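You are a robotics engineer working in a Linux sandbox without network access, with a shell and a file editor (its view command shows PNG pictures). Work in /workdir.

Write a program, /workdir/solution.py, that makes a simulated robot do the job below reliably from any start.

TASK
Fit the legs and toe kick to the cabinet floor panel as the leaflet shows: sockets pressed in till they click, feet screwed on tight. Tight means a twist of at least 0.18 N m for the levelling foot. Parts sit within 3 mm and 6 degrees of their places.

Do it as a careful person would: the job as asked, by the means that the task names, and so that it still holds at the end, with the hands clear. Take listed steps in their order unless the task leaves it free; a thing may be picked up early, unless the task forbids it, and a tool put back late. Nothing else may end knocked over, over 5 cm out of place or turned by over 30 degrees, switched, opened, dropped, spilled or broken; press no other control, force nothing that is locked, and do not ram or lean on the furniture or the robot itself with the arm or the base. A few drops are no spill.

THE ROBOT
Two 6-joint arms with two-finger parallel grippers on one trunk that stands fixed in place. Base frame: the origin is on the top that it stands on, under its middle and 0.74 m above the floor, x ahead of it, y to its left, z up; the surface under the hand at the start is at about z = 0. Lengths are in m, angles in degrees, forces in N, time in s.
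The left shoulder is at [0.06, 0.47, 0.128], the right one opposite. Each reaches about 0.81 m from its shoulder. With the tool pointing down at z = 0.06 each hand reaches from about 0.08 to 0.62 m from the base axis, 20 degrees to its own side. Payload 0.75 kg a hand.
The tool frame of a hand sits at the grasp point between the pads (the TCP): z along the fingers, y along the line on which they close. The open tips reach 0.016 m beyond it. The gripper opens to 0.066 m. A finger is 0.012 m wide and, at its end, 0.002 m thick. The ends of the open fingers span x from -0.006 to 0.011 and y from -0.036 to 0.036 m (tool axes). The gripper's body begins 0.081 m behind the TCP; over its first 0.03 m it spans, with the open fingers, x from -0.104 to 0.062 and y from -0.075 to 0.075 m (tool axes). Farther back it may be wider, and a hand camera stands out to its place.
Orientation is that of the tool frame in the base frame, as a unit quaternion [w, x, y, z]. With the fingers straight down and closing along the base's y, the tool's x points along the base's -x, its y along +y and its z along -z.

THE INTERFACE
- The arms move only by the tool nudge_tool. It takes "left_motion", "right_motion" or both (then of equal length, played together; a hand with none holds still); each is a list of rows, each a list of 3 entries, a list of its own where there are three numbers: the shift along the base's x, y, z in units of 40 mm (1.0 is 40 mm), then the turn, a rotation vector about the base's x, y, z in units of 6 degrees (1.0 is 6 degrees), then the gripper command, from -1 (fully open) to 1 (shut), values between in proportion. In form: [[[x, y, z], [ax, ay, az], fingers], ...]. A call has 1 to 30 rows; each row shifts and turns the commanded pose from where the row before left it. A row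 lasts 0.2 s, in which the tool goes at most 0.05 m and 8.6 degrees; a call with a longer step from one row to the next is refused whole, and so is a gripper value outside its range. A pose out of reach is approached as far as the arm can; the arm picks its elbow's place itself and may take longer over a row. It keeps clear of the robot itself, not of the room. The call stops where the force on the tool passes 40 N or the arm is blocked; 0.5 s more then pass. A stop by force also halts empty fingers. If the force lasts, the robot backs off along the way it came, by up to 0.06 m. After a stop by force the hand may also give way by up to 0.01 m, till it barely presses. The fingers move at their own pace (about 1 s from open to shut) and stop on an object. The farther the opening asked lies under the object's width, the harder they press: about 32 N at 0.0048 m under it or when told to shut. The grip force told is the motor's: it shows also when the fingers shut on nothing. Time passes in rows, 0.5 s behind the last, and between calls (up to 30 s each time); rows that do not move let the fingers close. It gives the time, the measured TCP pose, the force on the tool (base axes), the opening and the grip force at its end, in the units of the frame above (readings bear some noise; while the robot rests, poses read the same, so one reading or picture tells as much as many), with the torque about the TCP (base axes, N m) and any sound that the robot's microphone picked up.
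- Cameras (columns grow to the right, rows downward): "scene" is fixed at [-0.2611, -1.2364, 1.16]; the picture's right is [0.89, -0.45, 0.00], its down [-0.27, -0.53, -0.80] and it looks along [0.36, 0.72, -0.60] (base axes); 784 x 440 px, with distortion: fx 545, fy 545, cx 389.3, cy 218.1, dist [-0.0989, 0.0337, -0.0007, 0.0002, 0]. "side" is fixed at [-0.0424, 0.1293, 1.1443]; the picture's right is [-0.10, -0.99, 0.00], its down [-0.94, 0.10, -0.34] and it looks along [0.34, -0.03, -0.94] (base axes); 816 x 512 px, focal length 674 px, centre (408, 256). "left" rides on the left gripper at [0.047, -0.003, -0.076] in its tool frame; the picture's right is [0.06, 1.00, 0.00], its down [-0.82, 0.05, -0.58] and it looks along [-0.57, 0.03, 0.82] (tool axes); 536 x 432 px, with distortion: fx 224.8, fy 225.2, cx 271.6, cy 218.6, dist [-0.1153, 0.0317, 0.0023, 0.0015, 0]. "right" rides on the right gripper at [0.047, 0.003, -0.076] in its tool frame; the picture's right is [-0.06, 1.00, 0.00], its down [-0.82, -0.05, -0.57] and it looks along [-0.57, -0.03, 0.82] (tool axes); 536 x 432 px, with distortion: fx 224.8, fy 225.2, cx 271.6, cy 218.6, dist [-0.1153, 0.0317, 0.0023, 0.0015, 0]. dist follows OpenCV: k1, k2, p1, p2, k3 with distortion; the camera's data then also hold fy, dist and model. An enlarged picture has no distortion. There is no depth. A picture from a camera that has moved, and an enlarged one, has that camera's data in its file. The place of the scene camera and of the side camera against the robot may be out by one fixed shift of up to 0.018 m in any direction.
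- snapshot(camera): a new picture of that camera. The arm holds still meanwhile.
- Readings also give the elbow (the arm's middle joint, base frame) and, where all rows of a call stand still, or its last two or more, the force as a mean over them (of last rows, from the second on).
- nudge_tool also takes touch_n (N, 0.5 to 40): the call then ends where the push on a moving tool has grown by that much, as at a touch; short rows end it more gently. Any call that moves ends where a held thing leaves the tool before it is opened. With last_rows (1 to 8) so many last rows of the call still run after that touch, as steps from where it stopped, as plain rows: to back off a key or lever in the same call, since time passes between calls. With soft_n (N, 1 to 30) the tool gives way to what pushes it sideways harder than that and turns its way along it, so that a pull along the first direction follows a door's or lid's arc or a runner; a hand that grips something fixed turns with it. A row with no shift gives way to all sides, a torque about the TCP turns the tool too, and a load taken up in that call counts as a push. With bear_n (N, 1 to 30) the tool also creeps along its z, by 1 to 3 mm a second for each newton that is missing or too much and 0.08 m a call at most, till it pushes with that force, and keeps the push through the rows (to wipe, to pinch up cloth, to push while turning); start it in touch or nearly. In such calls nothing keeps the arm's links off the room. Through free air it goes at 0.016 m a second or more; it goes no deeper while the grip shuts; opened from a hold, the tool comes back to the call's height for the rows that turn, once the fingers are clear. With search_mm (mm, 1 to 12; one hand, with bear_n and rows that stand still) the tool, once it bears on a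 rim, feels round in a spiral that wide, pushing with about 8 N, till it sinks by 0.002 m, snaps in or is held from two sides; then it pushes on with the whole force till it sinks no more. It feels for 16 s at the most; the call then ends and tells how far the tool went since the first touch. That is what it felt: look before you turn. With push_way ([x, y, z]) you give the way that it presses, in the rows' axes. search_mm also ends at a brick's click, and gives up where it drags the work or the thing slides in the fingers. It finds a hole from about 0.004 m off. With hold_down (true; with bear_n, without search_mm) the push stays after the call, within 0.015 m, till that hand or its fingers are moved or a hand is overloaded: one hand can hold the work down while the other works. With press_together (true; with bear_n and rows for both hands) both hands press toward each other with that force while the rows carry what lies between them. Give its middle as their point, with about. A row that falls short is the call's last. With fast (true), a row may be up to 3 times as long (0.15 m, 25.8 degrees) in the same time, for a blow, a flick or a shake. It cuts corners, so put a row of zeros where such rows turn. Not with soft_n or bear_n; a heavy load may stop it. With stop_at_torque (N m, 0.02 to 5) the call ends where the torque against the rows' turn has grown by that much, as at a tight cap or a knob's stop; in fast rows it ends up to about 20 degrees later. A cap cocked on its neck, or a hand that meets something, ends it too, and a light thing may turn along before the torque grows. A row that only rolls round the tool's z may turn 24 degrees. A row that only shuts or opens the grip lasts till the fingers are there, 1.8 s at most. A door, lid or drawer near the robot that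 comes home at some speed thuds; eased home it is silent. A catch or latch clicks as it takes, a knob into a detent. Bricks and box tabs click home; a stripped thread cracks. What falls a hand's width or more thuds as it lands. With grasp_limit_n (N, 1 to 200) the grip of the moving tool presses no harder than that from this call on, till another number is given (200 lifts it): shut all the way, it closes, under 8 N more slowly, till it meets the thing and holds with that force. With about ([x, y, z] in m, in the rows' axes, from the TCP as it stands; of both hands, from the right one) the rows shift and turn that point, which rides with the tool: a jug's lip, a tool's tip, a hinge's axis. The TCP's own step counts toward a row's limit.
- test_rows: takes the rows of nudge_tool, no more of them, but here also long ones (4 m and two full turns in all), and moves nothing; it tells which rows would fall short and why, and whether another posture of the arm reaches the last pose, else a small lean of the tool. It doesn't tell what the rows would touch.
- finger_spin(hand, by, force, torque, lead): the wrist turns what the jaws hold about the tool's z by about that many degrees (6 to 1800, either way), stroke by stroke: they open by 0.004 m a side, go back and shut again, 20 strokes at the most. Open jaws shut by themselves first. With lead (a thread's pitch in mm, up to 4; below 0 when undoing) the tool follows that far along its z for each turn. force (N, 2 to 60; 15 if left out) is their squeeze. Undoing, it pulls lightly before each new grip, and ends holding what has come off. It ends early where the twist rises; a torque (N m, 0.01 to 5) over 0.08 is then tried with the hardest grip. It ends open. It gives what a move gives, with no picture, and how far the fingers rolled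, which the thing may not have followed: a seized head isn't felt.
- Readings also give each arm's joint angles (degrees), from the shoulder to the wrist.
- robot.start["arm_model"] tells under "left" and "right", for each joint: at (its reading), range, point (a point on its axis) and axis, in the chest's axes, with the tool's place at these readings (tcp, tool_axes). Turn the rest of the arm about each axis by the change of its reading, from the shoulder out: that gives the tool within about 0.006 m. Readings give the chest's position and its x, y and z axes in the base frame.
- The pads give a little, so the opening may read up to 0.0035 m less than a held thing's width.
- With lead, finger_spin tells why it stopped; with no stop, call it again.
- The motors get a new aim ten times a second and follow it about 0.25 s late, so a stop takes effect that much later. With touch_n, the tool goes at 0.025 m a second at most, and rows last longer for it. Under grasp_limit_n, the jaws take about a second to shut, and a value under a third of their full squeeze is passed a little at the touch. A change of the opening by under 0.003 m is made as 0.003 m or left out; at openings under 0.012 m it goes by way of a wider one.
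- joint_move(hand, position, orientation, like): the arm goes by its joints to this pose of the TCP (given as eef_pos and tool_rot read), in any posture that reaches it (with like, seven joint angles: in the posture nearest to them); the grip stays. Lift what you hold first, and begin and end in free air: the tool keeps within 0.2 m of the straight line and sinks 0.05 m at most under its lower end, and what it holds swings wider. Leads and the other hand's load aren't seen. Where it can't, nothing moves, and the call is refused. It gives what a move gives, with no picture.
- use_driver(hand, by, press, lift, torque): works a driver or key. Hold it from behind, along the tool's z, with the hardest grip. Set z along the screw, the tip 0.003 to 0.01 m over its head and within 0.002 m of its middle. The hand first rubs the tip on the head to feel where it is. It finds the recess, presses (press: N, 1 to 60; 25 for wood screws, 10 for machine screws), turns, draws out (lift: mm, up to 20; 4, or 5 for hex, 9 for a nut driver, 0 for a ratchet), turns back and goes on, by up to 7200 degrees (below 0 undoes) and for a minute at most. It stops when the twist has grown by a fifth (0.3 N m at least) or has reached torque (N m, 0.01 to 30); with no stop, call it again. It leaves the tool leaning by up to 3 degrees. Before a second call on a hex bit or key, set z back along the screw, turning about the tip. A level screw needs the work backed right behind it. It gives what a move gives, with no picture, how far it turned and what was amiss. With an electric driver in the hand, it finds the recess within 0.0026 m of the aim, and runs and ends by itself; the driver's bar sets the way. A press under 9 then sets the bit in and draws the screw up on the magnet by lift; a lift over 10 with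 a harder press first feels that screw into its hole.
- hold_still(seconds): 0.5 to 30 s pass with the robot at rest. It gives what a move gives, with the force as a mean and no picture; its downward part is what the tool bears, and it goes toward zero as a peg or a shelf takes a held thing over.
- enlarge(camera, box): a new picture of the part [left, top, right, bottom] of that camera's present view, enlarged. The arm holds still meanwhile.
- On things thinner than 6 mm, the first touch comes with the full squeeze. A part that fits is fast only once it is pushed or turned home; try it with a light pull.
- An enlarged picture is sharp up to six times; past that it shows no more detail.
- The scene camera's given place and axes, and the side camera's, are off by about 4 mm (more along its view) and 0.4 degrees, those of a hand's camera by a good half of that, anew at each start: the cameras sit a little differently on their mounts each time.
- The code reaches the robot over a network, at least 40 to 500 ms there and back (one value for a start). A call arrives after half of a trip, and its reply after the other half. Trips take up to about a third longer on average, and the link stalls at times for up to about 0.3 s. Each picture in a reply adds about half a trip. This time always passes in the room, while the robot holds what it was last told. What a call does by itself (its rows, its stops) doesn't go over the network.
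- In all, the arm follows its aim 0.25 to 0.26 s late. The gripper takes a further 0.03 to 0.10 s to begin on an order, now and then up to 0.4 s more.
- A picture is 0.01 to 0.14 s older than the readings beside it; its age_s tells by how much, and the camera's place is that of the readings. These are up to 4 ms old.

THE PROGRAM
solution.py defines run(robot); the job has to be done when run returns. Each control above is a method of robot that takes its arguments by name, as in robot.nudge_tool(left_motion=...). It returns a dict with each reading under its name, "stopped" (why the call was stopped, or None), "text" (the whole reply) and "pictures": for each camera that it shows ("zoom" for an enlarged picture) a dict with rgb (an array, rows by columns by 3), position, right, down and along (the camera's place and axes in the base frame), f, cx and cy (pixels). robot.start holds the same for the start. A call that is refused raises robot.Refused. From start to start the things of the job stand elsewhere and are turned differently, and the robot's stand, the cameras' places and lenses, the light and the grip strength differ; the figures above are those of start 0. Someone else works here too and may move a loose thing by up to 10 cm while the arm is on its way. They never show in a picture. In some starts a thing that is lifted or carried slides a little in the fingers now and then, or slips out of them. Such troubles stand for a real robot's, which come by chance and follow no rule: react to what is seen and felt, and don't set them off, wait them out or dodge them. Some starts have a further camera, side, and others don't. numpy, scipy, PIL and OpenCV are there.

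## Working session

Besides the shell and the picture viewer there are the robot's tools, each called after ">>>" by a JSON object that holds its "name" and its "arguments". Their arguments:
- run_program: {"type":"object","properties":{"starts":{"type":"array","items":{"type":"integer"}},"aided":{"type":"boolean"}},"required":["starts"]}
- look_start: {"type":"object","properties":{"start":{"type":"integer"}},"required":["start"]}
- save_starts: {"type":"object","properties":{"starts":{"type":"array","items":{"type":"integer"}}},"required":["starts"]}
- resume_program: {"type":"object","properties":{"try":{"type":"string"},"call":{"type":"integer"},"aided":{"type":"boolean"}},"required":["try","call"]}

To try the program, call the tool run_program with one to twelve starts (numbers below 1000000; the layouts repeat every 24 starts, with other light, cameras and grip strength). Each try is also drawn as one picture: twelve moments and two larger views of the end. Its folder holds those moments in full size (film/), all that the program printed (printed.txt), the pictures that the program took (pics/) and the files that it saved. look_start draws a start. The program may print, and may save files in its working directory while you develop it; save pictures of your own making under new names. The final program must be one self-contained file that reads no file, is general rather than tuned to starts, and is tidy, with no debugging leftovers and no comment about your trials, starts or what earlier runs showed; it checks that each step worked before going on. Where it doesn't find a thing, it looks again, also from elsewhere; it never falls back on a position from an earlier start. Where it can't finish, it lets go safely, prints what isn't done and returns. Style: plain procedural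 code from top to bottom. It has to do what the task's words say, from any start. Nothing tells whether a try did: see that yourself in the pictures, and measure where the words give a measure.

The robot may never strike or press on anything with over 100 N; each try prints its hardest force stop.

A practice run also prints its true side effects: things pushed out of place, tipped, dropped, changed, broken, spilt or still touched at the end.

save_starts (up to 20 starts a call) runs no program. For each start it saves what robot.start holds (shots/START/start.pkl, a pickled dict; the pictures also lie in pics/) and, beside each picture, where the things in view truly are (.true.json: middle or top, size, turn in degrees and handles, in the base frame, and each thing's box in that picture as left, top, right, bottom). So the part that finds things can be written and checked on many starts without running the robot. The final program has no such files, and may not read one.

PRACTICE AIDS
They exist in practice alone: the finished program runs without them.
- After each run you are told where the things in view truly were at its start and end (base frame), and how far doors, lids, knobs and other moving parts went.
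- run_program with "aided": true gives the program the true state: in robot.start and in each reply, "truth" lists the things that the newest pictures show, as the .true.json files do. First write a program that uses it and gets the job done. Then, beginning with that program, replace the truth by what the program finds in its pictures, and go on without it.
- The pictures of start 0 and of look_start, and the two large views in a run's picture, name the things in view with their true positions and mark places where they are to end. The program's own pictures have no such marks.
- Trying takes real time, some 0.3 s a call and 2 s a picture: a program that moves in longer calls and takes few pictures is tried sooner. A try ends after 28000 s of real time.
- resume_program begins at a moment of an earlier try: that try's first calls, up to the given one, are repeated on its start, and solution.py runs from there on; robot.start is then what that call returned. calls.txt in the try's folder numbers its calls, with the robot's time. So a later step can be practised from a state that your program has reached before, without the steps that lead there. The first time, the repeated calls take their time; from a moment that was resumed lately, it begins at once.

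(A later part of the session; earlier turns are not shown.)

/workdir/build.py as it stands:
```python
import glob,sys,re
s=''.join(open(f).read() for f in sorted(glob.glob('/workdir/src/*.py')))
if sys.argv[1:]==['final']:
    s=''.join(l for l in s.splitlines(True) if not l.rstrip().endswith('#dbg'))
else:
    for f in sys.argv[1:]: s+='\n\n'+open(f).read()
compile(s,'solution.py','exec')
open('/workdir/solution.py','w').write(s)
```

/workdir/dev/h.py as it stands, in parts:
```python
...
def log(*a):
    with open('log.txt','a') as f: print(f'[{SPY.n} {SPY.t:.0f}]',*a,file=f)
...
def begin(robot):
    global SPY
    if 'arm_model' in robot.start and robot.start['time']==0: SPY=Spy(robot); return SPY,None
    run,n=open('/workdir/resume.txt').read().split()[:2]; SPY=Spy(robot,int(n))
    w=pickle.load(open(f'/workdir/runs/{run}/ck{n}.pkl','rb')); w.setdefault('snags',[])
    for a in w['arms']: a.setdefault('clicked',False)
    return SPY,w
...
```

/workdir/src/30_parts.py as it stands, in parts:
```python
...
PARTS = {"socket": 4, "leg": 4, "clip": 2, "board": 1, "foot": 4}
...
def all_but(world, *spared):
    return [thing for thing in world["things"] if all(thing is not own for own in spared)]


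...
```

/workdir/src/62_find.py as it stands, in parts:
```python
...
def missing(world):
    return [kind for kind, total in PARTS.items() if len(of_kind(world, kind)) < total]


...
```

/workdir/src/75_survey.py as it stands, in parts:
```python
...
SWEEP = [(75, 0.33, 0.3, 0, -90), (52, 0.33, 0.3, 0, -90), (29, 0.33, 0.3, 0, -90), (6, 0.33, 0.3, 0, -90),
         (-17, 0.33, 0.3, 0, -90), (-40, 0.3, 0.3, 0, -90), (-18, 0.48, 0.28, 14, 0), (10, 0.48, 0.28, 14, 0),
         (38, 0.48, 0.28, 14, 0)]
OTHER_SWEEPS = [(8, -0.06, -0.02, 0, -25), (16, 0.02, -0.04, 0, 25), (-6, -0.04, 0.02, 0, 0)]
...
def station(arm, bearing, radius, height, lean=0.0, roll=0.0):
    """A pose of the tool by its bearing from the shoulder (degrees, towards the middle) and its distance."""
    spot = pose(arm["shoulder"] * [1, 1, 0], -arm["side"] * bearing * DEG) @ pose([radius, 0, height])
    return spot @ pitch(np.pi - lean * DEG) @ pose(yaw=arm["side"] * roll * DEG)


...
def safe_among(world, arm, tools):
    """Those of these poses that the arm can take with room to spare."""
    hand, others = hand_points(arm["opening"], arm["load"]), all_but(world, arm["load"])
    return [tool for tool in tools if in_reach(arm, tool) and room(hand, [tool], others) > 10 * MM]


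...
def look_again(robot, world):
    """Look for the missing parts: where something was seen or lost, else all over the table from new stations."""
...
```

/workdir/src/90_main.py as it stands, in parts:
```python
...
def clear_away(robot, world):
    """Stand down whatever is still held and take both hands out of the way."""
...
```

>>> {"name": "run_program", "arguments": {"starts": [193,198,199,203,204,206,209,210,211,212,213,214]}}

```text
start 193: the program ran to its end; ended at 1301 s after 661 calls; force stops 0; side effects: none; picture: runs/047_start193/film.png
truly, at the start (base frame, m): cabinet floor panel middle [0.34, 0.15, 0.009], turned -90.0 degrees; square leg middle [0.229, -0.166, 0.044], turned -93.0 degrees; square leg middle [0.506, -0.209, 0.044], turned 114.0 degrees; square leg middle [0.417, -0.09, 0.044], turned -104.0 degrees; square leg middle [0.158, 0.13, 0.044], turned -31.0 degrees; toe kick clip middle [0.505, 0.376, 0.015], turned -176.0 degrees; toe kick clip middle [0.43, 0.383, 0.015], turned -89.0 degrees; toe kick board middle [0.413, 0.644, 0.046], turned -5.0 degrees; leg socket middle [0.536, 0.487, 0.018], turned 30.0 degrees; levelling foot middle [0.305, -0.248, 0.018], turned -122.0 degrees; leg socket middle [0.215, 0.404, 0.018], turned -165.0 degrees; levelling foot middle [0.499, -0.085, 0.018], turned 1.0 degrees; leg socket middle [0.33, 0.399, 0.018], turned 140.0 degrees; levelling foot middle [0.278, -0.071, 0.018], turned -155.0 degrees; leg socket middle [0.271, 0.52, 0.018], turned -91.0 degrees; levelling foot middle [0.419, -0.273, 0.018], turned -30.0 degrees
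truly, at the end (base frame, m): cabinet floor panel middle [0.339, 0.15, 0.009], turned -90.0 degrees; square leg middle [0.241, 0.275, 0.068], turned -91.0 degrees; square leg middle [0.242, 0.025, 0.068], turned 178.0 degrees; square leg middle [0.352, 0.025, 0.068], turned -91.0 degrees; square leg middle [0.351, 0.275, 0.068], turned -2.0 degrees; toe kick clip middle [0.364, 0.025, 0.059], turned -92.0 degrees; toe kick clip middle [0.364, 0.275, 0.059], turned -92.0 degrees; toe kick board middle [0.399, 0.149, 0.064], turned -90.0 degrees; leg socket middle [0.241, 0.275, 0.027], turned 0.0 degrees; levelling foot middle [0.242, 0.025, 0.108], turned -78.0 degrees; leg socket middle [0.241, 0.025, 0.027], turned 90.0 degrees; levelling foot middle [0.352, 0.025, 0.108], turned -1.0 degrees; leg socket middle [0.351, 0.275, 0.027], turned 90.0 degrees; levelling foot middle [0.241, 0.275, 0.108], turned -157.0 degrees; leg socket middle [0.352, 0.025, 0.027], turned -180.0 degrees; levelling foot middle [0.351, 0.275, 0.108], turned 102.0 degrees

start 198: the program ran to its end; ended at 1298 s after 708 calls; force stops 0; side effects: none; picture: runs/047_start198/film.png
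truly, at the start (base frame, m): cabinet floor panel middle [0.345, 0.022, 0.009], turned 92.0 degrees; square leg middle [0.09, -0.274, 0.044], turned 159.0 degrees; square leg middle [0.524, -0.193, 0.044], turned -27.0 degrees; square leg middle [0.163, -0.189, 0.044], turned -13.0 degrees; square leg middle [0.526, -0.25, 0.044], turned 175.0 degrees; toe kick clip middle [0.126, 0.15, 0.015], turned -17.0 degrees; toe kick clip middle [0.472, 0.28, 0.015], turned -115.0 degrees; toe kick board middle [0.38, 0.47, 0.056], turned 0.0 degrees; leg socket middle [0.368, 0.344, 0.018], turned 156.0 degrees; levelling foot middle [0.331, -0.283, 0.018], turned -161.0 degrees; leg socket middle [0.237, 0.378, 0.018], turned 173.0 degrees; levelling foot middle [0.199, -0.388, 0.018], turned -8.0 degrees; leg socket middle [0.341, 0.246, 0.018], turned -16.0 degrees; levelling foot middle [0.423, -0.222, 0.018], turned -21.0 degrees; leg socket middle [0.183, 0.276, 0.018], turned 127.0 degrees; levelling foot middle [0.491, -0.345, 0.018], turned -3.0 degrees
truly, at the end (base frame, m): cabinet floor panel middle [0.345, 0.022, 0.009], turned 91.0 degrees; square leg middle [0.447, -0.1, 0.068], turned 90.0 degrees; square leg middle [0.44, 0.149, 0.068], turned 90.0 degrees; square leg middle [0.337, -0.103, 0.068], turned 0.0 degrees; square leg middle [0.33, 0.147, 0.068], turned 180.0 degrees; toe kick clip middle [0.317, 0.147, 0.059], turned 89.0 degrees; toe kick clip middle [0.325, -0.103, 0.059], turned 90.0 degrees; toe kick board middle [0.287, 0.022, 0.064], turned 92.0 degrees; leg socket middle [0.337, -0.103, 0.027], turned 91.0 degrees; levelling foot middle [0.337, -0.103, 0.108], turned -160.0 degrees; leg socket middle [0.33, 0.147, 0.027], turned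 -179.0 degrees; levelling foot middle [0.33, 0.147, 0.108], turned -53.0 degrees; leg socket middle [0.44, 0.15, 0.027], turned 1.0 degrees; levelling foot middle [0.447, -0.1, 0.108], turned -22.0 degrees; leg socket middle [0.446, -0.1, 0.027], turned 91.0 degrees; levelling foot middle [0.44, 0.149, 0.108], turned -46.0 degrees

start 199: the program ran to its end; ended at 1345 s after 691 calls; force stops 0; side effects: none; picture: runs/047_start199/film.png
truly, at the start (base frame, m): cabinet floor panel middle [0.34, 0.1, 0.009], turned -90.0 degrees; square leg middle [0.214, -0.351, 0.044], turned -178.0 degrees; square leg middle [0.355, -0.117, 0.044], turned -54.0 degrees; square leg middle [0.521, -0.07, 0.044], turned 44.0 degrees; square leg middle [0.467, -0.144, 0.044], turned -154.0 degrees; toe kick clip middle [0.263, 0.392, 0.015], turned 23.0 degrees; toe kick clip middle [0.521, 0.169, 0.015], turned -8.0 degrees; toe kick board middle [0.307, 0.662, 0.046], turned -165.0 degrees; leg socket middle [0.509, 0.45, 0.018], turned 171.0 degrees; levelling foot middle [0.356, -0.374, 0.018], turned 114.0 degrees; leg socket middle [0.238, 0.503, 0.018], turned -57.0 degrees; levelling foot middle [0.124, -0.063, 0.018], turned 62.0 degrees; leg socket middle [0.462, 0.365, 0.018], turned -114.0 degrees; levelling foot middle [0.477, -0.255, 0.018], turned 19.0 degrees; leg socket middle [0.129, 0.241, 0.018], turned -27.0 degrees; levelling foot middle [0.343, -0.223, 0.018], turned -16.0 degrees
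truly, at the end (base frame, m): cabinet floor panel middle [0.34, 0.099, 0.009], turned -90.0 degrees; square leg middle [0.242, 0.224, 0.068], turned -92.0 degrees; square leg middle [0.352, -0.026, 0.068], turned -1.0 degrees; square leg middle [0.352, 0.224, 0.068], turned 89.0 degrees; square leg middle [0.242, -0.026, 0.068], turned -92.0 degrees; toe kick clip middle [0.364, 0.224, 0.059], turned -92.0 degrees; toe kick clip middle [0.364, -0.026, 0.059], turned -92.0 degrees; toe kick board middle [0.398, 0.098, 0.064], turned -90.0 degrees; leg socket middle [0.242, -0.026, 0.027], turned 90.0 degrees; levelling foot middle [0.242, 0.224, 0.108], turned 72.0 degrees; leg socket middle [0.242, 0.224, 0.027], turned -90.0 degrees; levelling foot middle [0.352, 0.224, 0.108], turned 103.0 degrees; leg socket middle [0.352, -0.026, 0.027], turned -180.0 degrees; levelling foot middle [0.352, -0.026, 0.108], turned 18.0 degrees; leg socket middle [0.352, 0.224, 0.027], turned 0.0 degrees; levelling foot middle [0.242, -0.026, 0.108], turned 27.0 degrees

start 203: the program ran to its end; ended at 1286 s after 640 calls; force stops 0; side effects: none; picture: runs/047_start203/film.png
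truly, at the start (base frame, m): cabinet floor panel middle [0.34, 0.1, 0.009], turned -90.0 degrees; square leg middle [0.102, 0.084, 0.044], turned 102.0 degrees; square leg middle [0.042, -0.14, 0.044], turned 141.0 degrees; square leg middle [0.517, 0.033, 0.044], turned -40.0 degrees; square leg middle [0.159, 0.162, 0.044], turned 153.0 degrees; toe kick clip middle [0.524, 0.363, 0.015], turned 2.0 degrees; toe kick clip middle [0.472, 0.439, 0.015], turned -80.0 degrees; toe kick board middle [0.372, 0.577, 0.046], turned -16.0 degrees; leg socket middle [0.243, 0.383, 0.018], turned -151.0 degrees; levelling foot middle [0.222, -0.273, 0.018], turned -143.0 degrees; leg socket middle [0.454, 0.358, 0.018], turned 92.0 degrees; levelling foot middle [0.307, -0.235, 0.018], turned -97.0 degrees; leg socket middle [0.345, 0.326, 0.018], turned -115.0 degrees; levelling foot middle [0.347, -0.335, 0.018], turned -132.0 degrees; leg socket middle [0.343, 0.447, 0.018], turned -128.0 degrees; levelling foot middle [0.466, -0.191, 0.018], turned -113.0 degrees
truly, at the end (base frame, m): cabinet floor panel middle [0.34, 0.1, 0.009], turned -90.0 degrees; square leg middle [0.241, -0.024, 0.068], turned 89.0 degrees; square leg middle [0.351, -0.025, 0.068], turned 178.0 degrees; square leg middle [0.352, 0.225, 0.068], turned -2.0 degrees; square leg middle [0.242, 0.226, 0.068], turned 178.0 degrees; toe kick clip middle [0.364, -0.024, 0.059], turned -91.0 degrees; toe kick clip middle [0.365, 0.225, 0.059], turned -91.0 degrees; toe kick board middle [0.399, 0.1, 0.064], turned -90.0 degrees; leg socket middle [0.352, 0.225, 0.027], turned 180.0 degrees; levelling foot middle [0.351, -0.025, 0.108], turned -145.0 degrees; leg socket middle [0.351, -0.025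, 0.027], turned 90.0 degrees; levelling foot middle [0.241, -0.024, 0.108], turned -99.0 degrees; leg socket middle [0.241, -0.024, 0.027], turned 180.0 degrees; levelling foot middle [0.242, 0.226, 0.108], turned 137.0 degrees; leg socket middle [0.242, 0.226, 0.027], turned 180.0 degrees; levelling foot middle [0.352, 0.225, 0.108], turned 157.0 degrees

start 204: the program ran to its end; ended at 1305 s after 693 calls; force stops 0; side effects: none; picture: runs/047_start204/film.png
truly, at the start (base frame, m): cabinet floor panel middle [0.378, 0.046, 0.009], turned -89.0 degrees; square leg middle [0.119, -0.212, 0.044], turned -106.0 degrees; square leg middle [0.437, -0.233, 0.044], turned -72.0 degrees; square leg middle [0.18, -0.051, 0.044], turned 76.0 degrees; square leg middle [0.397, -0.179, 0.044], turned 0.0 degrees; toe kick clip middle [0.121, 0.148, 0.015], turned 148.0 degrees; toe kick clip middle [0.533, 0.318, 0.015], turned -27.0 degrees; toe kick board middle [0.38, 0.47, 0.056], turned 0.0 degrees; leg socket middle [0.054, 0.254, 0.018], turned -173.0 degrees; levelling foot middle [0.378, -0.378, 0.018], turned 25.0 degrees; leg socket middle [0.231, 0.279, 0.018], turned -86.0 degrees; levelling foot middle [0.204, -0.317, 0.018], turned -162.0 degrees; leg socket middle [0.373, 0.361, 0.018], turned 110.0 degrees; levelling foot middle [0.284, -0.195, 0.018], turned -101.0 degrees; leg socket middle [0.324, 0.577, 0.018], turned 115.0 degrees; levelling foot middle [0.579, -0.357, 0.018], turned -176.0 degrees
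truly, at the end (base frame, m): cabinet floor panel middle [0.378, 0.045, 0.009], turned -89.0 degrees; square leg middle [0.393, -0.079, 0.068], turned -90.0 degrees; square leg middle [0.388, 0.171, 0.068], turned 91.0 degrees; square leg middle [0.283, -0.081, 0.068], turned 90.0 degrees; square leg middle [0.277, 0.168, 0.068], turned -1.0 degrees; toe kick clip middle [0.4, 0.171, 0.059], turned -90.0 degrees; toe kick clip middle [0.405, -0.079, 0.059], turned -90.0 degrees; toe kick board middle [0.436, 0.047, 0.064], turned -89.0 degrees; leg socket middle [0.283, -0.082, 0.027], turned -179.0 degrees; levelling foot middle [0.388, 0.171, 0.108], turned 159.0 degrees; leg socket middle [0.277, 0.168, 0.027], turned -89.0 degrees; levelling foot middle [0.283, -0.081, 0.108], turned -162.0 degrees; leg socket middle [0.387, 0.171, 0.027], turned 91.0 degrees; levelling foot middle [0.393, -0.079, 0.108], turned -102.0 degrees; leg socket middle [0.393, -0.079, 0.027], turned -89.0 degrees; levelling foot middle [0.277, 0.168, 0.108], turned 47.0 degrees

start 206: the program ran to its end; ended at 1231 s after 661 calls; force stops 0; side effects: none; picture: runs/047_start206/film.png
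truly, at the start (base frame, m): cabinet floor panel middle [0.266, 0.06, 0.009], turned 0.0 degrees; square leg middle [0.058, -0.299, 0.044], turned 66.0 degrees; square leg middle [0.31, -0.185, 0.044], turned 86.0 degrees; square leg middle [0.539, -0.312, 0.044], turned 101.0 degrees; square leg middle [0.266, -0.242, 0.044], turned 18.0 degrees; toe kick clip middle [0.481, 0.222, 0.015], turned 169.0 degrees; toe kick clip middle [0.467, 0.562, 0.015], turned 122.0 degrees; toe kick board middle [0.38, 0.47, 0.056], turned 0.0 degrees; leg socket middle [0.281, 0.273, 0.018], turned 39.0 degrees; levelling foot middle [0.159, -0.195, 0.018], turned 88.0 degrees; leg socket middle [0.132, 0.308, 0.018], turned -62.0 degrees; levelling foot middle [0.487, -0.393, 0.018], turned 93.0 degrees; leg socket middle [0.302, 0.377, 0.018], turned 178.0 degrees; levelling foot middle [0.268, -0.372, 0.018], turned -95.0 degrees; leg socket middle [0.277, 0.562, 0.018], turned 68.0 degrees; levelling foot middle [0.465, -0.207, 0.018], turned -170.0 degrees
truly, at the end (base frame, m): cabinet floor panel middle [0.267, 0.061, 0.009], turned 0.0 degrees; square leg middle [0.392, -0.037, 0.068], turned 89.0 degrees; square leg middle [0.392, 0.073, 0.068], turned 88.0 degrees; square leg middle [0.142, -0.037, 0.068], turned 178.0 degrees; square leg middle [0.142, 0.073, 0.068], turned 88.0 degrees; toe kick clip middle [0.142, 0.086, 0.059], turned -1.0 degrees; toe kick clip middle [0.393, 0.085, 0.059], turned -2.0 degrees; toe kick board middle [0.268, 0.12, 0.064], turned 0.0 degrees; leg socket middle [0.142, 0.073, 0.027], turned 0.0 degrees; levelling foot middle [0.142, 0.073, 0.108], turned 88.0 degrees; leg socket middle [0.142, -0.037, 0.027], turned -90.0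 degrees; levelling foot middle [0.142, -0.037, 0.108], turned -176.0 degrees; leg socket middle [0.392, 0.073, 0.027], turned 180.0 degrees; levelling foot middle [0.392, 0.073, 0.108], turned -143.0 degrees; leg socket middle [0.392, -0.037, 0.027], turned 90.0 degrees; levelling foot middle [0.392, -0.037, 0.108], turned -173.0 degrees

start 209: the program ran to its end; ended at 1412 s after 708 calls; force stops 0; side effects: none; picture: runs/047_start209/film.png
truly, at the start (base frame, m): cabinet floor panel middle [0.32, -0.036, 0.009], turned -90.0 degrees; square leg middle [0.498, -0.222, 0.044], turned 11.0 degrees; square leg middle [0.203, -0.415, 0.044], turned 59.0 degrees; square leg middle [0.142, -0.176, 0.044], turned 26.0 degrees; square leg middle [0.466, -0.444, 0.044], turned 172.0 degrees; toe kick clip middle [0.3, 0.47, 0.015], turned -94.0 degrees; toe kick clip middle [0.436, 0.249, 0.015], turned 168.0 degrees; toe kick board middle [0.38, 0.37, 0.056], turned 0.0 degrees; leg socket middle [0.086, 0.146, 0.018], turned 40.0 degrees; levelling foot middle [0.345, -0.276, 0.018], turned -2.0 degrees; leg socket middle [0.251, 0.18, 0.018], turned 173.0 degrees; levelling foot middle [0.303, -0.471, 0.018], turned -98.0 degrees; leg socket middle [0.356, 0.204, 0.018], turned -84.0 degrees; levelling foot middle [0.427, -0.376, 0.018], turned 9.0 degrees; leg socket middle [0.312, 0.309, 0.018], turned -90.0 degrees; levelling foot middle [0.587, -0.264, 0.018], turned -80.0 degrees
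truly, at the end (base frame, m): cabinet floor panel middle [0.32, -0.036, 0.009], turned -90.0 degrees; square leg middle [0.332, -0.161, 0.068], turned 88.0 degrees; square leg middle [0.332, 0.089, 0.068], turned 89.0 degrees; square leg middle [0.222, 0.089, 0.068], turned 89.0 degrees; square leg middle [0.222, -0.161, 0.068], turned -91.0 degrees; toe kick clip middle [0.345, -0.161, 0.059], turned -92.0 degrees; toe kick clip middle [0.344, 0.089, 0.059], turned -91.0 degrees; toe kick board middle [0.379, -0.037, 0.064], turned -90.0 degrees; leg socket middle [0.332, -0.161, 0.027], turned 90.0 degrees; levelling foot middle [0.222, -0.161, 0.108], turned -4.0 degrees; leg socket middle [0.222, 0.089, 0.027], turned -180.0 degrees; levelling foot middle [0.332, -0.161, 0.108], turned -55.0 degrees; leg socket middle [0.332, 0.089, 0.027], turned -90.0 degrees; levelling foot middle [0.332, 0.089, 0.108], turned 144.0 degrees; leg socket middle [0.222, -0.161, 0.027], turned 90.0 degrees; levelling foot middle [0.222, 0.089, 0.108], turned 53.0 degrees

start 210: the program ran to its end; ended at 1305 s after 692 calls; force stops 0; side effects: none; picture: runs/047_start210/film.png
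truly, at the start (base frame, m): cabinet floor panel middle [0.329, 0.129, 0.009], turned -90.0 degrees; square leg middle [0.245, -0.222, 0.044], turned -162.0 degrees; square leg middle [0.431, -0.088, 0.044], turned 28.0 degrees; square leg middle [0.149, -0.187, 0.044], turned -24.0 degrees; square leg middle [0.342, -0.201, 0.044], turned -120.0 degrees; toe kick clip middle [0.429, 0.682, 0.015], turned 41.0 degrees; toe kick clip middle [0.433, 0.431, 0.015], turned 155.0 degrees; toe kick board middle [0.38, 0.57, 0.056], turned 0.0 degrees; leg socket middle [0.302, 0.362, 0.018], turned -21.0 degrees; levelling foot middle [0.159, -0.264, 0.018], turned 129.0 degrees; leg socket middle [0.239, 0.443, 0.018], turned 87.0 degrees; levelling foot middle [0.258, -0.327, 0.018], turned 23.0 degrees; leg socket middle [0.024, 0.247, 0.018], turned -147.0 degrees; levelling foot middle [0.277, -0.103, 0.018], turned -52.0 degrees; leg socket middle [0.324, 0.455, 0.018], turned -106.0 degrees; levelling foot middle [0.486, -0.203, 0.018], turned -96.0 degrees
truly, at the end (base frame, m): cabinet floor panel middle [0.33, 0.129, 0.009], turned -90.0 degrees; square leg middle [0.232, 0.254, 0.068], turned -92.0 degrees; square leg middle [0.342, 0.254, 0.068], turned 88.0 degrees; square leg middle [0.232, 0.004, 0.068], turned -2.0 degrees; square leg middle [0.342, 0.004, 0.068], turned -91.0 degrees; toe kick clip middle [0.355, 0.004, 0.059], turned -91.0 degrees; toe kick clip middle [0.354, 0.253, 0.059], turned -92.0 degrees; toe kick board middle [0.388, 0.128, 0.064], turned -90.0 degrees; leg socket middle [0.342, 0.004, 0.027], turned -90.0 degrees; levelling foot middle [0.342, 0.254, 0.108], turned 170.0 degrees; leg socket middle [0.232, 0.004,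 0.027], turned 0.0 degrees; levelling foot middle [0.232, 0.004, 0.108], turned 66.0 degrees; leg socket middle [0.232, 0.254, 0.027], turned -90.0 degrees; levelling foot middle [0.232, 0.254, 0.108], turned -8.0 degrees; leg socket middle [0.342, 0.254, 0.027], turned 180.0 degrees; levelling foot middle [0.342, 0.004, 0.108], turned -97.0 degrees

start 211: the program ran to its end; ended at 1449 s after 725 calls; force stops 0; side effects: none; picture: runs/047_start211/film.png
truly, at the start (base frame, m): cabinet floor panel middle [0.359, 0.131, 0.009], turned -91.0 degrees; square leg middle [0.1, -0.055, 0.044], turned 3.0 degrees; square leg middle [0.528, -0.105, 0.044], turned -176.0 degrees; square leg middle [0.125, 0.039, 0.044], turned -165.0 degrees; square leg middle [0.238, -0.103, 0.044], turned 73.0 degrees; toe kick clip middle [0.454, 0.425, 0.015], turned 165.0 degrees; toe kick clip middle [0.349, 0.365, 0.015], turned -54.0 degrees; toe kick board middle [0.38, 0.57, 0.056], turned 0.0 degrees; leg socket middle [0.533, 0.651, 0.018], turned 13.0 degrees; levelling foot middle [0.064, -0.154, 0.018], turned -28.0 degrees; leg socket middle [0.154, 0.209, 0.018], turned -40.0 degrees; levelling foot middle [0.23, -0.337, 0.018], turned 11.0 degrees; leg socket middle [0.607, 0.507, 0.018], turned 131.0 degrees; levelling foot middle [0.459, -0.113, 0.018], turned 172.0 degrees; leg socket middle [0.282, 0.486, 0.018], turned -75.0 degrees; levelling foot middle [0.335, -0.188, 0.018], turned 95.0 degrees
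truly, at the end (base frame, m): cabinet floor panel middle [0.359, 0.131, 0.009], turned -91.0 degrees; square leg middle [0.373, 0.256, 0.068], turned -3.0 degrees; square leg middle [0.263, 0.257, 0.068], turned -93.0 degrees; square leg middle [0.259, 0.007, 0.068], turned 177.0 degrees; square leg middle [0.369, 0.006, 0.068], turned 88.0 degrees; toe kick clip middle [0.381, 0.005, 0.059], turned -92.0 degrees; toe kick clip middle [0.386, 0.255, 0.059], turned -92.0 degrees; toe kick board middle [0.418, 0.129, 0.064], turned -91.0 degrees; leg socket middle [0.259, 0.007, 0.027], turned -1.0 degrees; levelling foot middle [0.263, 0.257, 0.108], turned -165.0 degrees; leg socket middle [0.263, 0.257, 0.027], turned -1.0 degrees; levelling foot middle [0.369, 0.006, 0.108], turned 9.0 degrees; leg socket middle [0.369, 0.006, 0.027], turned 89.0 degrees; levelling foot middle [0.373, 0.256, 0.108], turned -143.0 degrees; leg socket middle [0.373, 0.256, 0.027], turned 179.0 degrees; levelling foot middle [0.259, 0.008, 0.108], turned 137.0 degrees

start 212: the program ran to its end; ended at 1257 s after 688 calls; force stops 0; side effects: none; picture: runs/047_start212/film.png
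truly, at the start (base frame, m): cabinet floor panel middle [0.341, 0.048, 0.009], turned -91.0 degrees; square leg middle [0.148, -0.221, 0.044], turned 140.0 degrees; square leg middle [0.084, -0.265, 0.044], turned -171.0 degrees; square leg middle [0.523, 0.036, 0.044], turned -57.0 degrees; square leg middle [0.203, -0.163, 0.044], turned -144.0 degrees; toe kick clip middle [0.497, 0.308, 0.015], turned 136.0 degrees; toe kick clip middle [0.496, 0.397, 0.015], turned -126.0 degrees; toe kick board middle [0.38, 0.47, 0.056], turned 0.0 degrees; leg socket middle [0.145, 0.251, 0.018], turned -100.0 degrees; levelling foot middle [0.364, -0.464, 0.018], turned -47.0 degrees; leg socket middle [0.269, 0.273, 0.018], turned -172.0 degrees; levelling foot middle [0.59, -0.171, 0.018], turned 178.0 degrees; leg socket middle [0.336, 0.588, 0.018], turned -6.0 degrees; levelling foot middle [0.279, -0.177, 0.018], turned -98.0 degrees; leg socket middle [0.396, 0.292, 0.018], turned 0.0 degrees; levelling foot middle [0.387, -0.265, 0.018], turned 130.0 degrees
truly, at the end (base frame, m): cabinet floor panel middle [0.341, 0.048, 0.009], turned -91.0 degrees; square leg middle [0.241, -0.076, 0.068], turned 177.0 degrees; square leg middle [0.351, -0.077, 0.068], turned 177.0 degrees; square leg middle [0.354, 0.173, 0.068], turned -93.0 degrees; square leg middle [0.245, 0.174, 0.068], turned 178.0 degrees; toe kick clip middle [0.367, 0.172, 0.059], turned -93.0 degrees; toe kick clip middle [0.364, -0.077, 0.059], turned -93.0 degrees; toe kick board middle [0.4, 0.047, 0.064], turned -91.0 degrees; leg socket middle [0.244, 0.175, 0.027], turned -91.0 degrees; levelling foot middle [0.351, -0.077, 0.108], turned -5.0 degrees; leg socket middle [0.354, 0.173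, 0.027], turned 179.0 degrees; levelling foot middle [0.245, 0.174, 0.108], turned 176.0 degrees; leg socket middle [0.351, -0.077, 0.027], turned -91.0 degrees; levelling foot middle [0.354, 0.173, 0.108], turned 31.0 degrees; leg socket middle [0.241, -0.075, 0.027], turned -91.0 degrees; levelling foot middle [0.241, -0.076, 0.108], turned 126.0 degrees

start 213: the program ran to its end; ended at 1610 s after 767 calls; force stops 0; side effects: none; picture: runs/047_start213/film.png
truly, at the start (base frame, m): cabinet floor panel middle [0.319, -0.066, 0.009], turned 166.0 degrees; square leg middle [0.51, -0.32, 0.044], turned -12.0 degrees; square leg middle [0.29, -0.52, 0.044], turned -124.0 degrees; square leg middle [0.567, -0.36, 0.044], turned -127.0 degrees; square leg middle [0.232, -0.312, 0.044], turned 103.0 degrees; toe kick clip middle [0.15, 0.255, 0.015], turned -73.0 degrees; toe kick clip middle [0.609, 0.227, 0.015], turned -169.0 degrees; toe kick board middle [0.38, 0.37, 0.056], turned 0.0 degrees; leg socket middle [0.256, 0.189, 0.018], turned -91.0 degrees; levelling foot middle [0.487, -0.436, 0.018], turned -2.0 degrees; leg socket middle [0.23, 0.454, 0.018], turned 160.0 degrees; levelling foot middle [0.211, -0.556, 0.018], turned 72.0 degrees; leg socket middle [0.394, 0.206, 0.018], turned -89.0 degrees; levelling foot middle [0.021, -0.175, 0.018], turned -96.0 degrees; leg socket middle [0.06, 0.153, 0.018], turned -15.0 degrees; levelling foot middle [0.302, -0.363, 0.018], turned 103.0 degrees
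truly, at the end (base frame, m): cabinet floor panel middle [0.318, -0.067, 0.009], turned 166.0 degrees; square leg middle [0.221, 0.059, 0.068], turned 75.0 degrees; square leg middle [0.194, -0.048, 0.068], turned -15.0 degrees; square leg middle [0.463, -0.002, 0.068], turned -105.0 degrees; square leg middle [0.437, -0.108, 0.068], turned 166.0 degrees; toe kick clip middle [0.191, -0.06, 0.059], turned 166.0 degrees; toe kick clip middle [0.434, -0.12, 0.059], turned 166.0 degrees; toe kick board middle [0.305, -0.123, 0.064], turned 166.0 degrees; leg socket middle [0.194, -0.048, 0.027], turned -104.0 degrees; levelling foot middle [0.194, -0.048, 0.108], turned 71.0 degrees; leg socket middle [0.463, -0.002, 0.027], turned 166.0 degrees; levelling foot middle [0.437, -0.108, 0.108], turned 147.0 degrees; leg socket middle [0.221, 0.059, 0.027], turned -104.0 degrees; levelling foot middle [0.463, -0.002, 0.108], turned 157.0 degrees; leg socket middle [0.437, -0.108, 0.027], turned -14.0 degrees; levelling foot middle [0.221, 0.059, 0.108], turned 132.0 degrees

start 214: the program ran to its end; ended at 1396 s after 712 calls; force stops 0; side effects: none; picture: runs/047_start214/film.png
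truly, at the start (base frame, m): cabinet floor panel middle [0.323, 0.048, 0.009], turned 88.0 degrees; square leg middle [0.514, -0.147, 0.044], turned 120.0 degrees; square leg middle [0.275, -0.287, 0.044], turned 119.0 degrees; square leg middle [0.389, -0.184, 0.044], turned 144.0 degrees; square leg middle [0.179, -0.376, 0.044], turned -93.0 degrees; toe kick clip middle [0.454, 0.264, 0.015], turned 84.0 degrees; toe kick clip middle [0.342, 0.285, 0.015], turned 147.0 degrees; toe kick board middle [0.38, 0.47, 0.056], turned 0.0 degrees; leg socket middle [0.282, 0.57, 0.018], turned -8.0 degrees; levelling foot middle [0.357, -0.48, 0.018], turned -33.0 degrees; leg socket middle [0.139, 0.301, 0.018], turned 67.0 degrees; levelling foot middle [0.027, -0.133, 0.018], turned -112.0 degrees; leg socket middle [0.255, 0.289, 0.018], turned -84.0 degrees; levelling foot middle [0.426, -0.351, 0.018], turned -87.0 degrees; leg socket middle [0.309, 0.379, 0.018], turned -100.0 degrees; levelling foot middle [0.311, -0.199, 0.018], turned -30.0 degrees
truly, at the end (base frame, m): cabinet floor panel middle [0.322, 0.05, 0.009], turned 88.0 degrees; square leg middle [0.424, 0.171, 0.068], turned -94.0 degrees; square leg middle [0.306, -0.075, 0.068], turned 177.0 degrees; square leg middle [0.416, -0.079, 0.068], turned 176.0 degrees; square leg middle [0.314, 0.175, 0.068], turned -3.0 degrees; toe kick clip middle [0.293, -0.074, 0.059], turned 87.0 degrees; toe kick clip middle [0.302, 0.175, 0.059], turned 87.0 degrees; toe kick board middle [0.263, 0.052, 0.064], turned 88.0 degrees; leg socket middle [0.416, -0.079, 0.027], turned 178.0 degrees; levelling foot middle [0.306, -0.075, 0.108], turned 8.0 degrees; leg socket middle [0.424, 0.171, 0.027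], turned 88.0 degrees; levelling foot middle [0.424, 0.171, 0.108], turned -26.0 degrees; leg socket middle [0.314, 0.175, 0.027], turned -92.0 degrees; levelling foot middle [0.314, 0.175, 0.108], turned 45.0 degrees; leg socket middle [0.306, -0.075, 0.027], turned -92.0 degrees; levelling foot middle [0.416, -0.079, 0.108], turned -37.0 degrees
```

```bash
cd /workdir; for r in runs/047_*; do echo "== $r $(cat $r/printed.txt | wc -c) $(grep -c 'screwed True' $r/log.txt)"; grep -E "lost|failed|stopped|no plan|sweep again|dropped|screwed False|inserted \w+ (False|True False)" $r/log.txt | grep -v "torque grew" | cut -c1-130 | head -8; done; grep -h "screwed" runs/04[67]_*/log.txt | awk '{print $4,$5,$6,$7}' | awk '{print $1,$3,$4}' | sort | uniq -c | sort -k3,3n | tr '\n' ';'
```

```text
== runs/047_start193 0 4
== runs/047_start198 0 4
== runs/047_start199 0 4
== runs/047_start203 0 4
== runs/047_start204 0 4
== runs/047_start206 0 4
== runs/047_start209 0 4
[112 243] lost socket [0.08 0.14 0.  ]
== runs/047_start210 0 4
[114 240] lost socket [ 0.3   0.36 -0.  ]
[396 692]   inserted board True False -4.5 misses 0 force 5
== runs/047_start211 0 4
[145 304] lost socket [ 0.6   0.52 -0.  ]
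== runs/047_start212 0 4
[89 188] lost socket [ 0.14  0.25 -0.  ]
== runs/047_start213 0 4
[494 966] lost foot [ 0.03 -0.18  0.  ]
== runs/047_start214 0 4
      1 True -1.0 True;      1 True -0.9 True;      3 True -0.6 True;      4 True -0.5 True;      3 True -0.4 True;      4 True -0.3 True;      4 True -0.2 True;      1 True -0.1 True;      2 True -0.0 True;      5 True 0.0 True;      6 True 0.1 True;     10 True 0.2 True;      5 True 0.3 True;      7 True 0.4 True;      5 True 0.5 True;      6 True 0.6 True;      6 True 0.7 True;      8 True 0.8 True;      3 True 0.9 True;      2 True 1.0 True;      2 True 1.1 True;      4 True 1.3 True;      1 True 1.4 True;      1 True 1.5 True;      2 True 1.7 True;
```

```bash
cd /workdir && cp -r src src_047 && python build.py final && python lint.py; cp solution.py final_048.py; wc -l solution.py; grep -nE "dbg|log\(|open\(|pickle|truth|SPY|checkpoint|save" solution.py | cut -c1-140; awk 'length>120' solution.py | wc -l; grep -nE "^\s*#" solution.py | grep -v -- "-----" | cut -c1-150; python -m pyflakes solution.py 2>&1 | head; diff final_043.py solution.py | head -150
```

```text
unused top ['run']
['log(']
1748 solution.py
677:    tone = np.log(cv2.GaussianBlur(view["rgb"].astype(np.float32), (0, 0), 0.7) + 6)
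0
170:# The ways to grip each part (mm and degrees): the spot between the fingertips, the width there, the opening to come
171:# with and the headings that the hand may have. A part is fitted in the first; the second gets it out of a tight corner.
181:# For each part (mm and N): its height over the panel's top when it is pushed home; how far above that it may first
182:# touch, is guided, and may seem to be when it will go no deeper; how far aside it may seem to lean at its site; how
183:# hard it is tried till it is guided and how hard it is pressed. A foot is screwed on from there.
544:    # Where a joint moves little, what it falls short by shows its play; not so while a nearly straight elbow swings.
654:# For each kind: the range of turns to try, and probes as (points at one height, look, whether it is to show there).
737:# How far a guess may be out, in x, y, z and about them.
773:    # The plates that bear the eyes only count from well in front; seen edge on, they are lost in the board's outline.
823:        # A close view runs along the board and hardly tells where its ends are, so the guess stands in that direction.
1110:# Ways to look at a spot: so many degrees aside and so many metres short of it, at this height, with this roll.
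1114:# Stations from which an arm's camera covers its side of the table.
1642:    # A foot whose leg leans far in its socket is turned nearer to the upright.
python3.13: No module named pyflakes
182,183c182,183
< # touch, is guided, and may seem to be when it will go no deeper; how hard it is tried till it is guided and how hard
< # it is pressed. A foot is screwed on from there.
---
> # touch, is guided, and may seem to be when it will go no deeper; how far aside it may seem to lean at its site; how
> # hard it is tried till it is guided and how hard it is pressed. A foot is screwed on from there.
185,189c185,189
<     "socket": {"seat": -9, "touch": 9, "guided": 7.7, "slack": 1.2, "trial": 11, "force": 33},
<     "leg": {"seat": 6, "touch": 20, "guided": 14, "slack": 2.5, "trial": 9, "force": 25},
<     "clip": {"seat": 26, "touch": 68, "guided": 43, "slack": 2.5, "trial": 4, "force": 14},
<     "board": {"seat": 0, "touch": 17.5, "guided": 9, "slack": 4, "trial": 4, "force": 14},
<     "foot": {"seat": 81, "touch": 13, "guided": 10, "slack": 2.5, "trial": 4, "force": 8},
---
>     "socket": {"seat": -9, "touch": 9, "guided": 7.7, "slack": 1.2, "aside": 6.5, "trial": 11, "force": 33},
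>     "leg": {"seat": 6, "touch": 20, "guided": 14, "slack": 2.5, "aside": 10, "trial": 9, "force": 25},
>     "clip": {"seat": 26, "touch": 68, "guided": 43, "slack": 2.5, "aside": 9, "trial": 4, "force": 14},
>     "board": {"seat": 0, "touch": 17.5, "guided": 9, "slack": 4, "aside": 6.5, "trial": 4, "force": 14},
>     "foot": {"seat": 81, "touch": 13, "guided": 10, "slack": 2.5, "aside": 12, "trial": 4, "force": 8},
262c262
< def site_of(world, thing, tolerance=6.5 * MM):
---
> def site_of(world, thing, margin=0.0):
268c268
<         if sunk and norm(shifts, axis=1).max() < tolerance and tilt_of(frame) < 8 * DEG:
---
>         if sunk and norm(shifts, axis=1).max() < FITS[kind]["aside"] * MM + margin and tilt_of(frame) < 8 * DEG:
746c746
< LEAST_SCORE = {"socket": 0.76, "foot": 0.76, "leg": 0.74, "clip": 0.78, "board": 0.68}
---
> FAIR_SCORE = {"socket": 0.76, "foot": 0.76, "leg": 0.74, "clip": 0.78, "board": 0.68}
802,804c802,813
<     """Like examine, for a side view of a board that may have slid lengthwise."""
<     fits = [examine([view], "board", guess @ pose([shift * MM, 0, 0]), spread) for shift in range(-24, 25, 6)]
<     return max(fits, key=lambda result: result[1] + min(eyes_seen(view, result[0]), 10) / 25)
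---
>     """Like examine, for a side view of a board that may have slid lengthwise: its ends and its eyes tell how far."""
>     def merit(result):
>         eyes = eyes_seen(view, result[0])
>         return result[1] + min(eyes, 10) / 30 + eyes / 100 + 0.6 * fit([view], ends, result[0], FIXED, MM)[1]
> 
>     def fits_round(frame, shifts):
>         return [examine([view], "board", frame @ pose([x * MM, 0, z * MM]), spread) for x, z in shifts]
> 
>     samples = SHAPES["board"]["samples"]
>     ends = SHAPES["board"] | {"samples": samples[(np.abs(samples[:, 0]) > 169 * MM) & (np.abs(samples[:, 3]) < 0.5)]}
>     rough = max(fits_round(guess, [(x, 0) for x in range(-24, 25, 6)]), key=merit)
>     return max([rough, *fits_round(rough[0], [(-3, -2), (-3, 2), (3, -2), (3, 2)])], key=merit)
840c849,850
<     vacant &= np.any([norm(GRID - arm["shoulder"][:2], axis=2) < 0.72 for arm in world["arms"]], axis=0)
---
>     near = np.any([norm(GRID - arm["shoulder"][:2], axis=2) < 0.72 for arm in world["arms"]], axis=0)
>     vacant &= near & (GRID[..., 0] > -20 * MM)
845,847c855,861
<             for guess, score in candidates(views, kind, 2 * PARTS[kind] + 1, maps, base, vacant & ground):
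<                 if score > LEAST_SCORE[kind]:
<                     found.append((*examine(views, kind, guess), kind))
---
>             for guess, score in candidates(views, kind, 6 * PARTS[kind], maps, base, vacant & ground):
>                 doubt = max(0.0, FAIR_SCORE[kind] - score)
>                 if doubt < 0.1:
>                     frame, quality = examine(views, kind, guess)
>                     if 0.25 < quality < 0.7:
>                         frame, quality = examine(views, kind, frame)
>                     found.append((frame, quality - 3 * doubt, kind))
1006c1020,1021
<     others = [other for other in all_but(world, thing, world["panel"]) if spacing(other["pose"], place) > 15 * MM]
---
>     others = [other for other in all_but(world, thing, world["panel"])
>               if other.get("site") is None or spacing(other["pose"], place) > 15 * MM]
1102a1118
> OTHER_SWEEPS = [(8, -0.06, -0.02, 0, -25), (16, 0.02, -0.04, 0, 25), (-6, -0.04, 0.02, 0, 0)]
1209c1225
<         change = np.array([8, 0.02, -0.04, 0, 25]) * [world["sweeps"], 1, 1, 1, (-1) ** world["sweeps"]]
---
>         change = np.array(OTHER_SWEEPS[world["sweeps"] - 1])
1379c1395
<     if site_of(world, thing, 20 * MM) is not None:
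---
>     if site_of(world, thing, 14 * MM) is not None:
1548a1565,1572
> def press_home(robot, world, arm, site):
>     """Press the held part, which is in this site already, home and let go of it."""
>     thing = arm["load"]
>     track_panel(robot, world, arm, search=False)
>     place = nearest_turn(thing["kind"], seat(world, thing["kind"], site), thing["pose"])
>     release(robot, world, arm, insert(robot, arm, place)[1])
> 
> 
1553,1555c1577
<         track_panel(robot, world, way[0], search=False)
<         place = nearest_turn(thing["kind"], seat(world, thing["kind"], thing["site"]), thing["pose"])
<         release(robot, world, way[0], insert(robot, way[0], place)[1])
---
>         press_home(robot, world, way[0], thing["site"])
1620c1642,1645
<     x, y, height = foot["pose"][:3, 3]
---
>     # A foot whose leg leans far in its socket is turned nearer to the upright.
>     lean = off_seat(world, foot, foot["site"])[:2]
>     x, y = foot["pose"][:2, 3] - lean * (1 - 3 * MM / max(norm(lean), 3 * MM))
>     height = foot["pose"][2, 3]
1658c1683,1685
<         if relay[0] < direct[0]:
---
>         if site_of(world, thing) in sites:
>             press_home(robot, world, arm, site_of(world, thing))
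>         elif relay[0] < direct[0]:
```

```bash
cd /workdir && n=$(grep checkpoint runs/047_start209/log.txt | head -1 | sed -E 's/\[([0-9]+) .*/\1/'); echo $n; echo "047_start209 $n" > resume.txt; cat > dev/sw.py <<'EOF'
def run(robot):
    robot,world=begin(robot)
    for k in range(3):
        near=sorted([t for t in world['things'] if t['kind'] in PARTS],key=lambda t:min(norm(t['pose'][:2,3]-a['shoulder'][:2]) for a in world['arms']))[:3]
        log('hide',[(t['kind'],t['pose'][:2,3].round(3).tolist()) for t in near])
        world['things']=all_but(world,*near); world['hints']=[]
        log('stations',[len(safe_among(world,a,[station(a,*(np.array(OTHER_SWEEPS[k])+p)) for p in SWEEP])) for a in world['arms']])
        look_again(robot,world)
        log('back',[(t['kind'],t['pose'][:2,3].round(3).tolist()) for t in world['things'][-3:]],missing(world))
    clear_away(robot,world)
EOF
python build.py dev/h.py dev/sw.py
```

```text
61
```

>>> {"name": "resume_program", "arguments": {"try": "047_start209", "call": 61}}

```text
start 209: the program ran to its end; ended at 409 s after 118 calls; force stops 0; side effects: none; picture: runs/048_start209/film.png
truly, at the start (base frame, m): cabinet floor panel middle [0.32, -0.036, 0.009], turned -90.0 degrees; square leg middle [0.498, -0.222, 0.044], turned 11.0 degrees; square leg middle [0.203, -0.415, 0.044], turned 59.0 degrees; square leg middle [0.142, -0.176, 0.044], turned 26.0 degrees; square leg middle [0.466, -0.444, 0.044], turned 172.0 degrees; toe kick clip middle [0.3, 0.47, 0.015], turned -94.0 degrees; toe kick clip middle [0.436, 0.249, 0.015], turned 168.0 degrees; toe kick board middle [0.38, 0.37, 0.056], turned 0.0 degrees; leg socket middle [0.086, 0.146, 0.018], turned 40.0 degrees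; levelling foot middle [0.345, -0.276, 0.018], turned -2.0 degrees; leg socket middle [0.251, 0.18, 0.018], turned 173.0 degrees; levelling foot middle [0.303, -0.471, 0.018], turned -98.0 degrees; leg socket middle [0.356, 0.204, 0.018], turned -84.0 degrees; levelling foot middle [0.427, -0.376, 0.018], turned 9.0 degrees; leg socket middle [0.312, 0.309, 0.018], turned -90.0 degrees; levelling foot middle [0.587, -0.264, 0.018], turned -80.0 degrees
truly, at the end (base frame, m): cabinet floor panel middle [0.32, -0.036, 0.009], turned -90.0 degrees; square leg middle [0.498, -0.222, 0.044], turned 11.0 degrees; square leg middle [0.203, -0.415, 0.044], turned 59.0 degrees; square leg middle [0.142, -0.176, 0.044], turned 26.0 degrees; square leg middle [0.466, -0.444, 0.044], turned 172.0 degrees; toe kick clip middle [0.3, 0.47, 0.015], turned -94.0 degrees; toe kick clip middle [0.436, 0.249, 0.015], turned 168.0 degrees; toe kick board middle [0.38, 0.37, 0.056], turned 0.0 degrees; leg socket middle [0.086, 0.146, 0.018], turned 40.0 degrees; levelling foot middle [0.345, -0.276, 0.018], turned -2.0 degrees; leg socket middle [0.251, 0.18, 0.018], turned 173.0 degrees; levelling foot middle [0.303, -0.471, 0.018], turned -98.0 degrees; leg socket middle [0.356, 0.204, 0.018], turned -84.0 degrees; levelling foot middle [0.427, -0.376, 0.018], turned 9.0 degrees; leg socket middle [0.312, 0.309, 0.018], turned -90.0 degrees; levelling foot middle [0.587, -0.264, 0.018], turned -80.0 degrees
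```

```bash
cd /workdir && grep -E "hide|stations|back|spare|stopped" runs/048_start209/log.txt | cut -c1-170; cp final_048.py solution.py; grep -c dbg solution.py
```

```text
[61 146] hide [('leg', [0.201, -0.416]), ('clip', [0.287, 0.47]), ('foot', [0.3, -0.473])]
[61 146] stations [9, 9]
[100 226] back [('clip', [0.287, 0.47]), ('foot', [0.3, -0.473]), ('leg', [0.201, -0.416])] []
[100 226] hide [('leg', [0.201, -0.416]), ('clip', [0.287, 0.47]), ('foot', [0.3, -0.473])]
[100 226] stations [9, 9]
[138 313] back [('foot', [0.3, -0.473]), ('clip', [0.287, 0.47]), ('leg', [0.201, -0.417])] []
[138 313] hide [('leg', [0.201, -0.417]), ('clip', [0.287, 0.47]), ('foot', [0.3, -0.473])]
[138 313] stations [9, 9]
[176 398] back [('foot', [0.3, -0.472]), ('clip', [0.287, 0.47]), ('leg', [0.201, -0.416])] []
0
```

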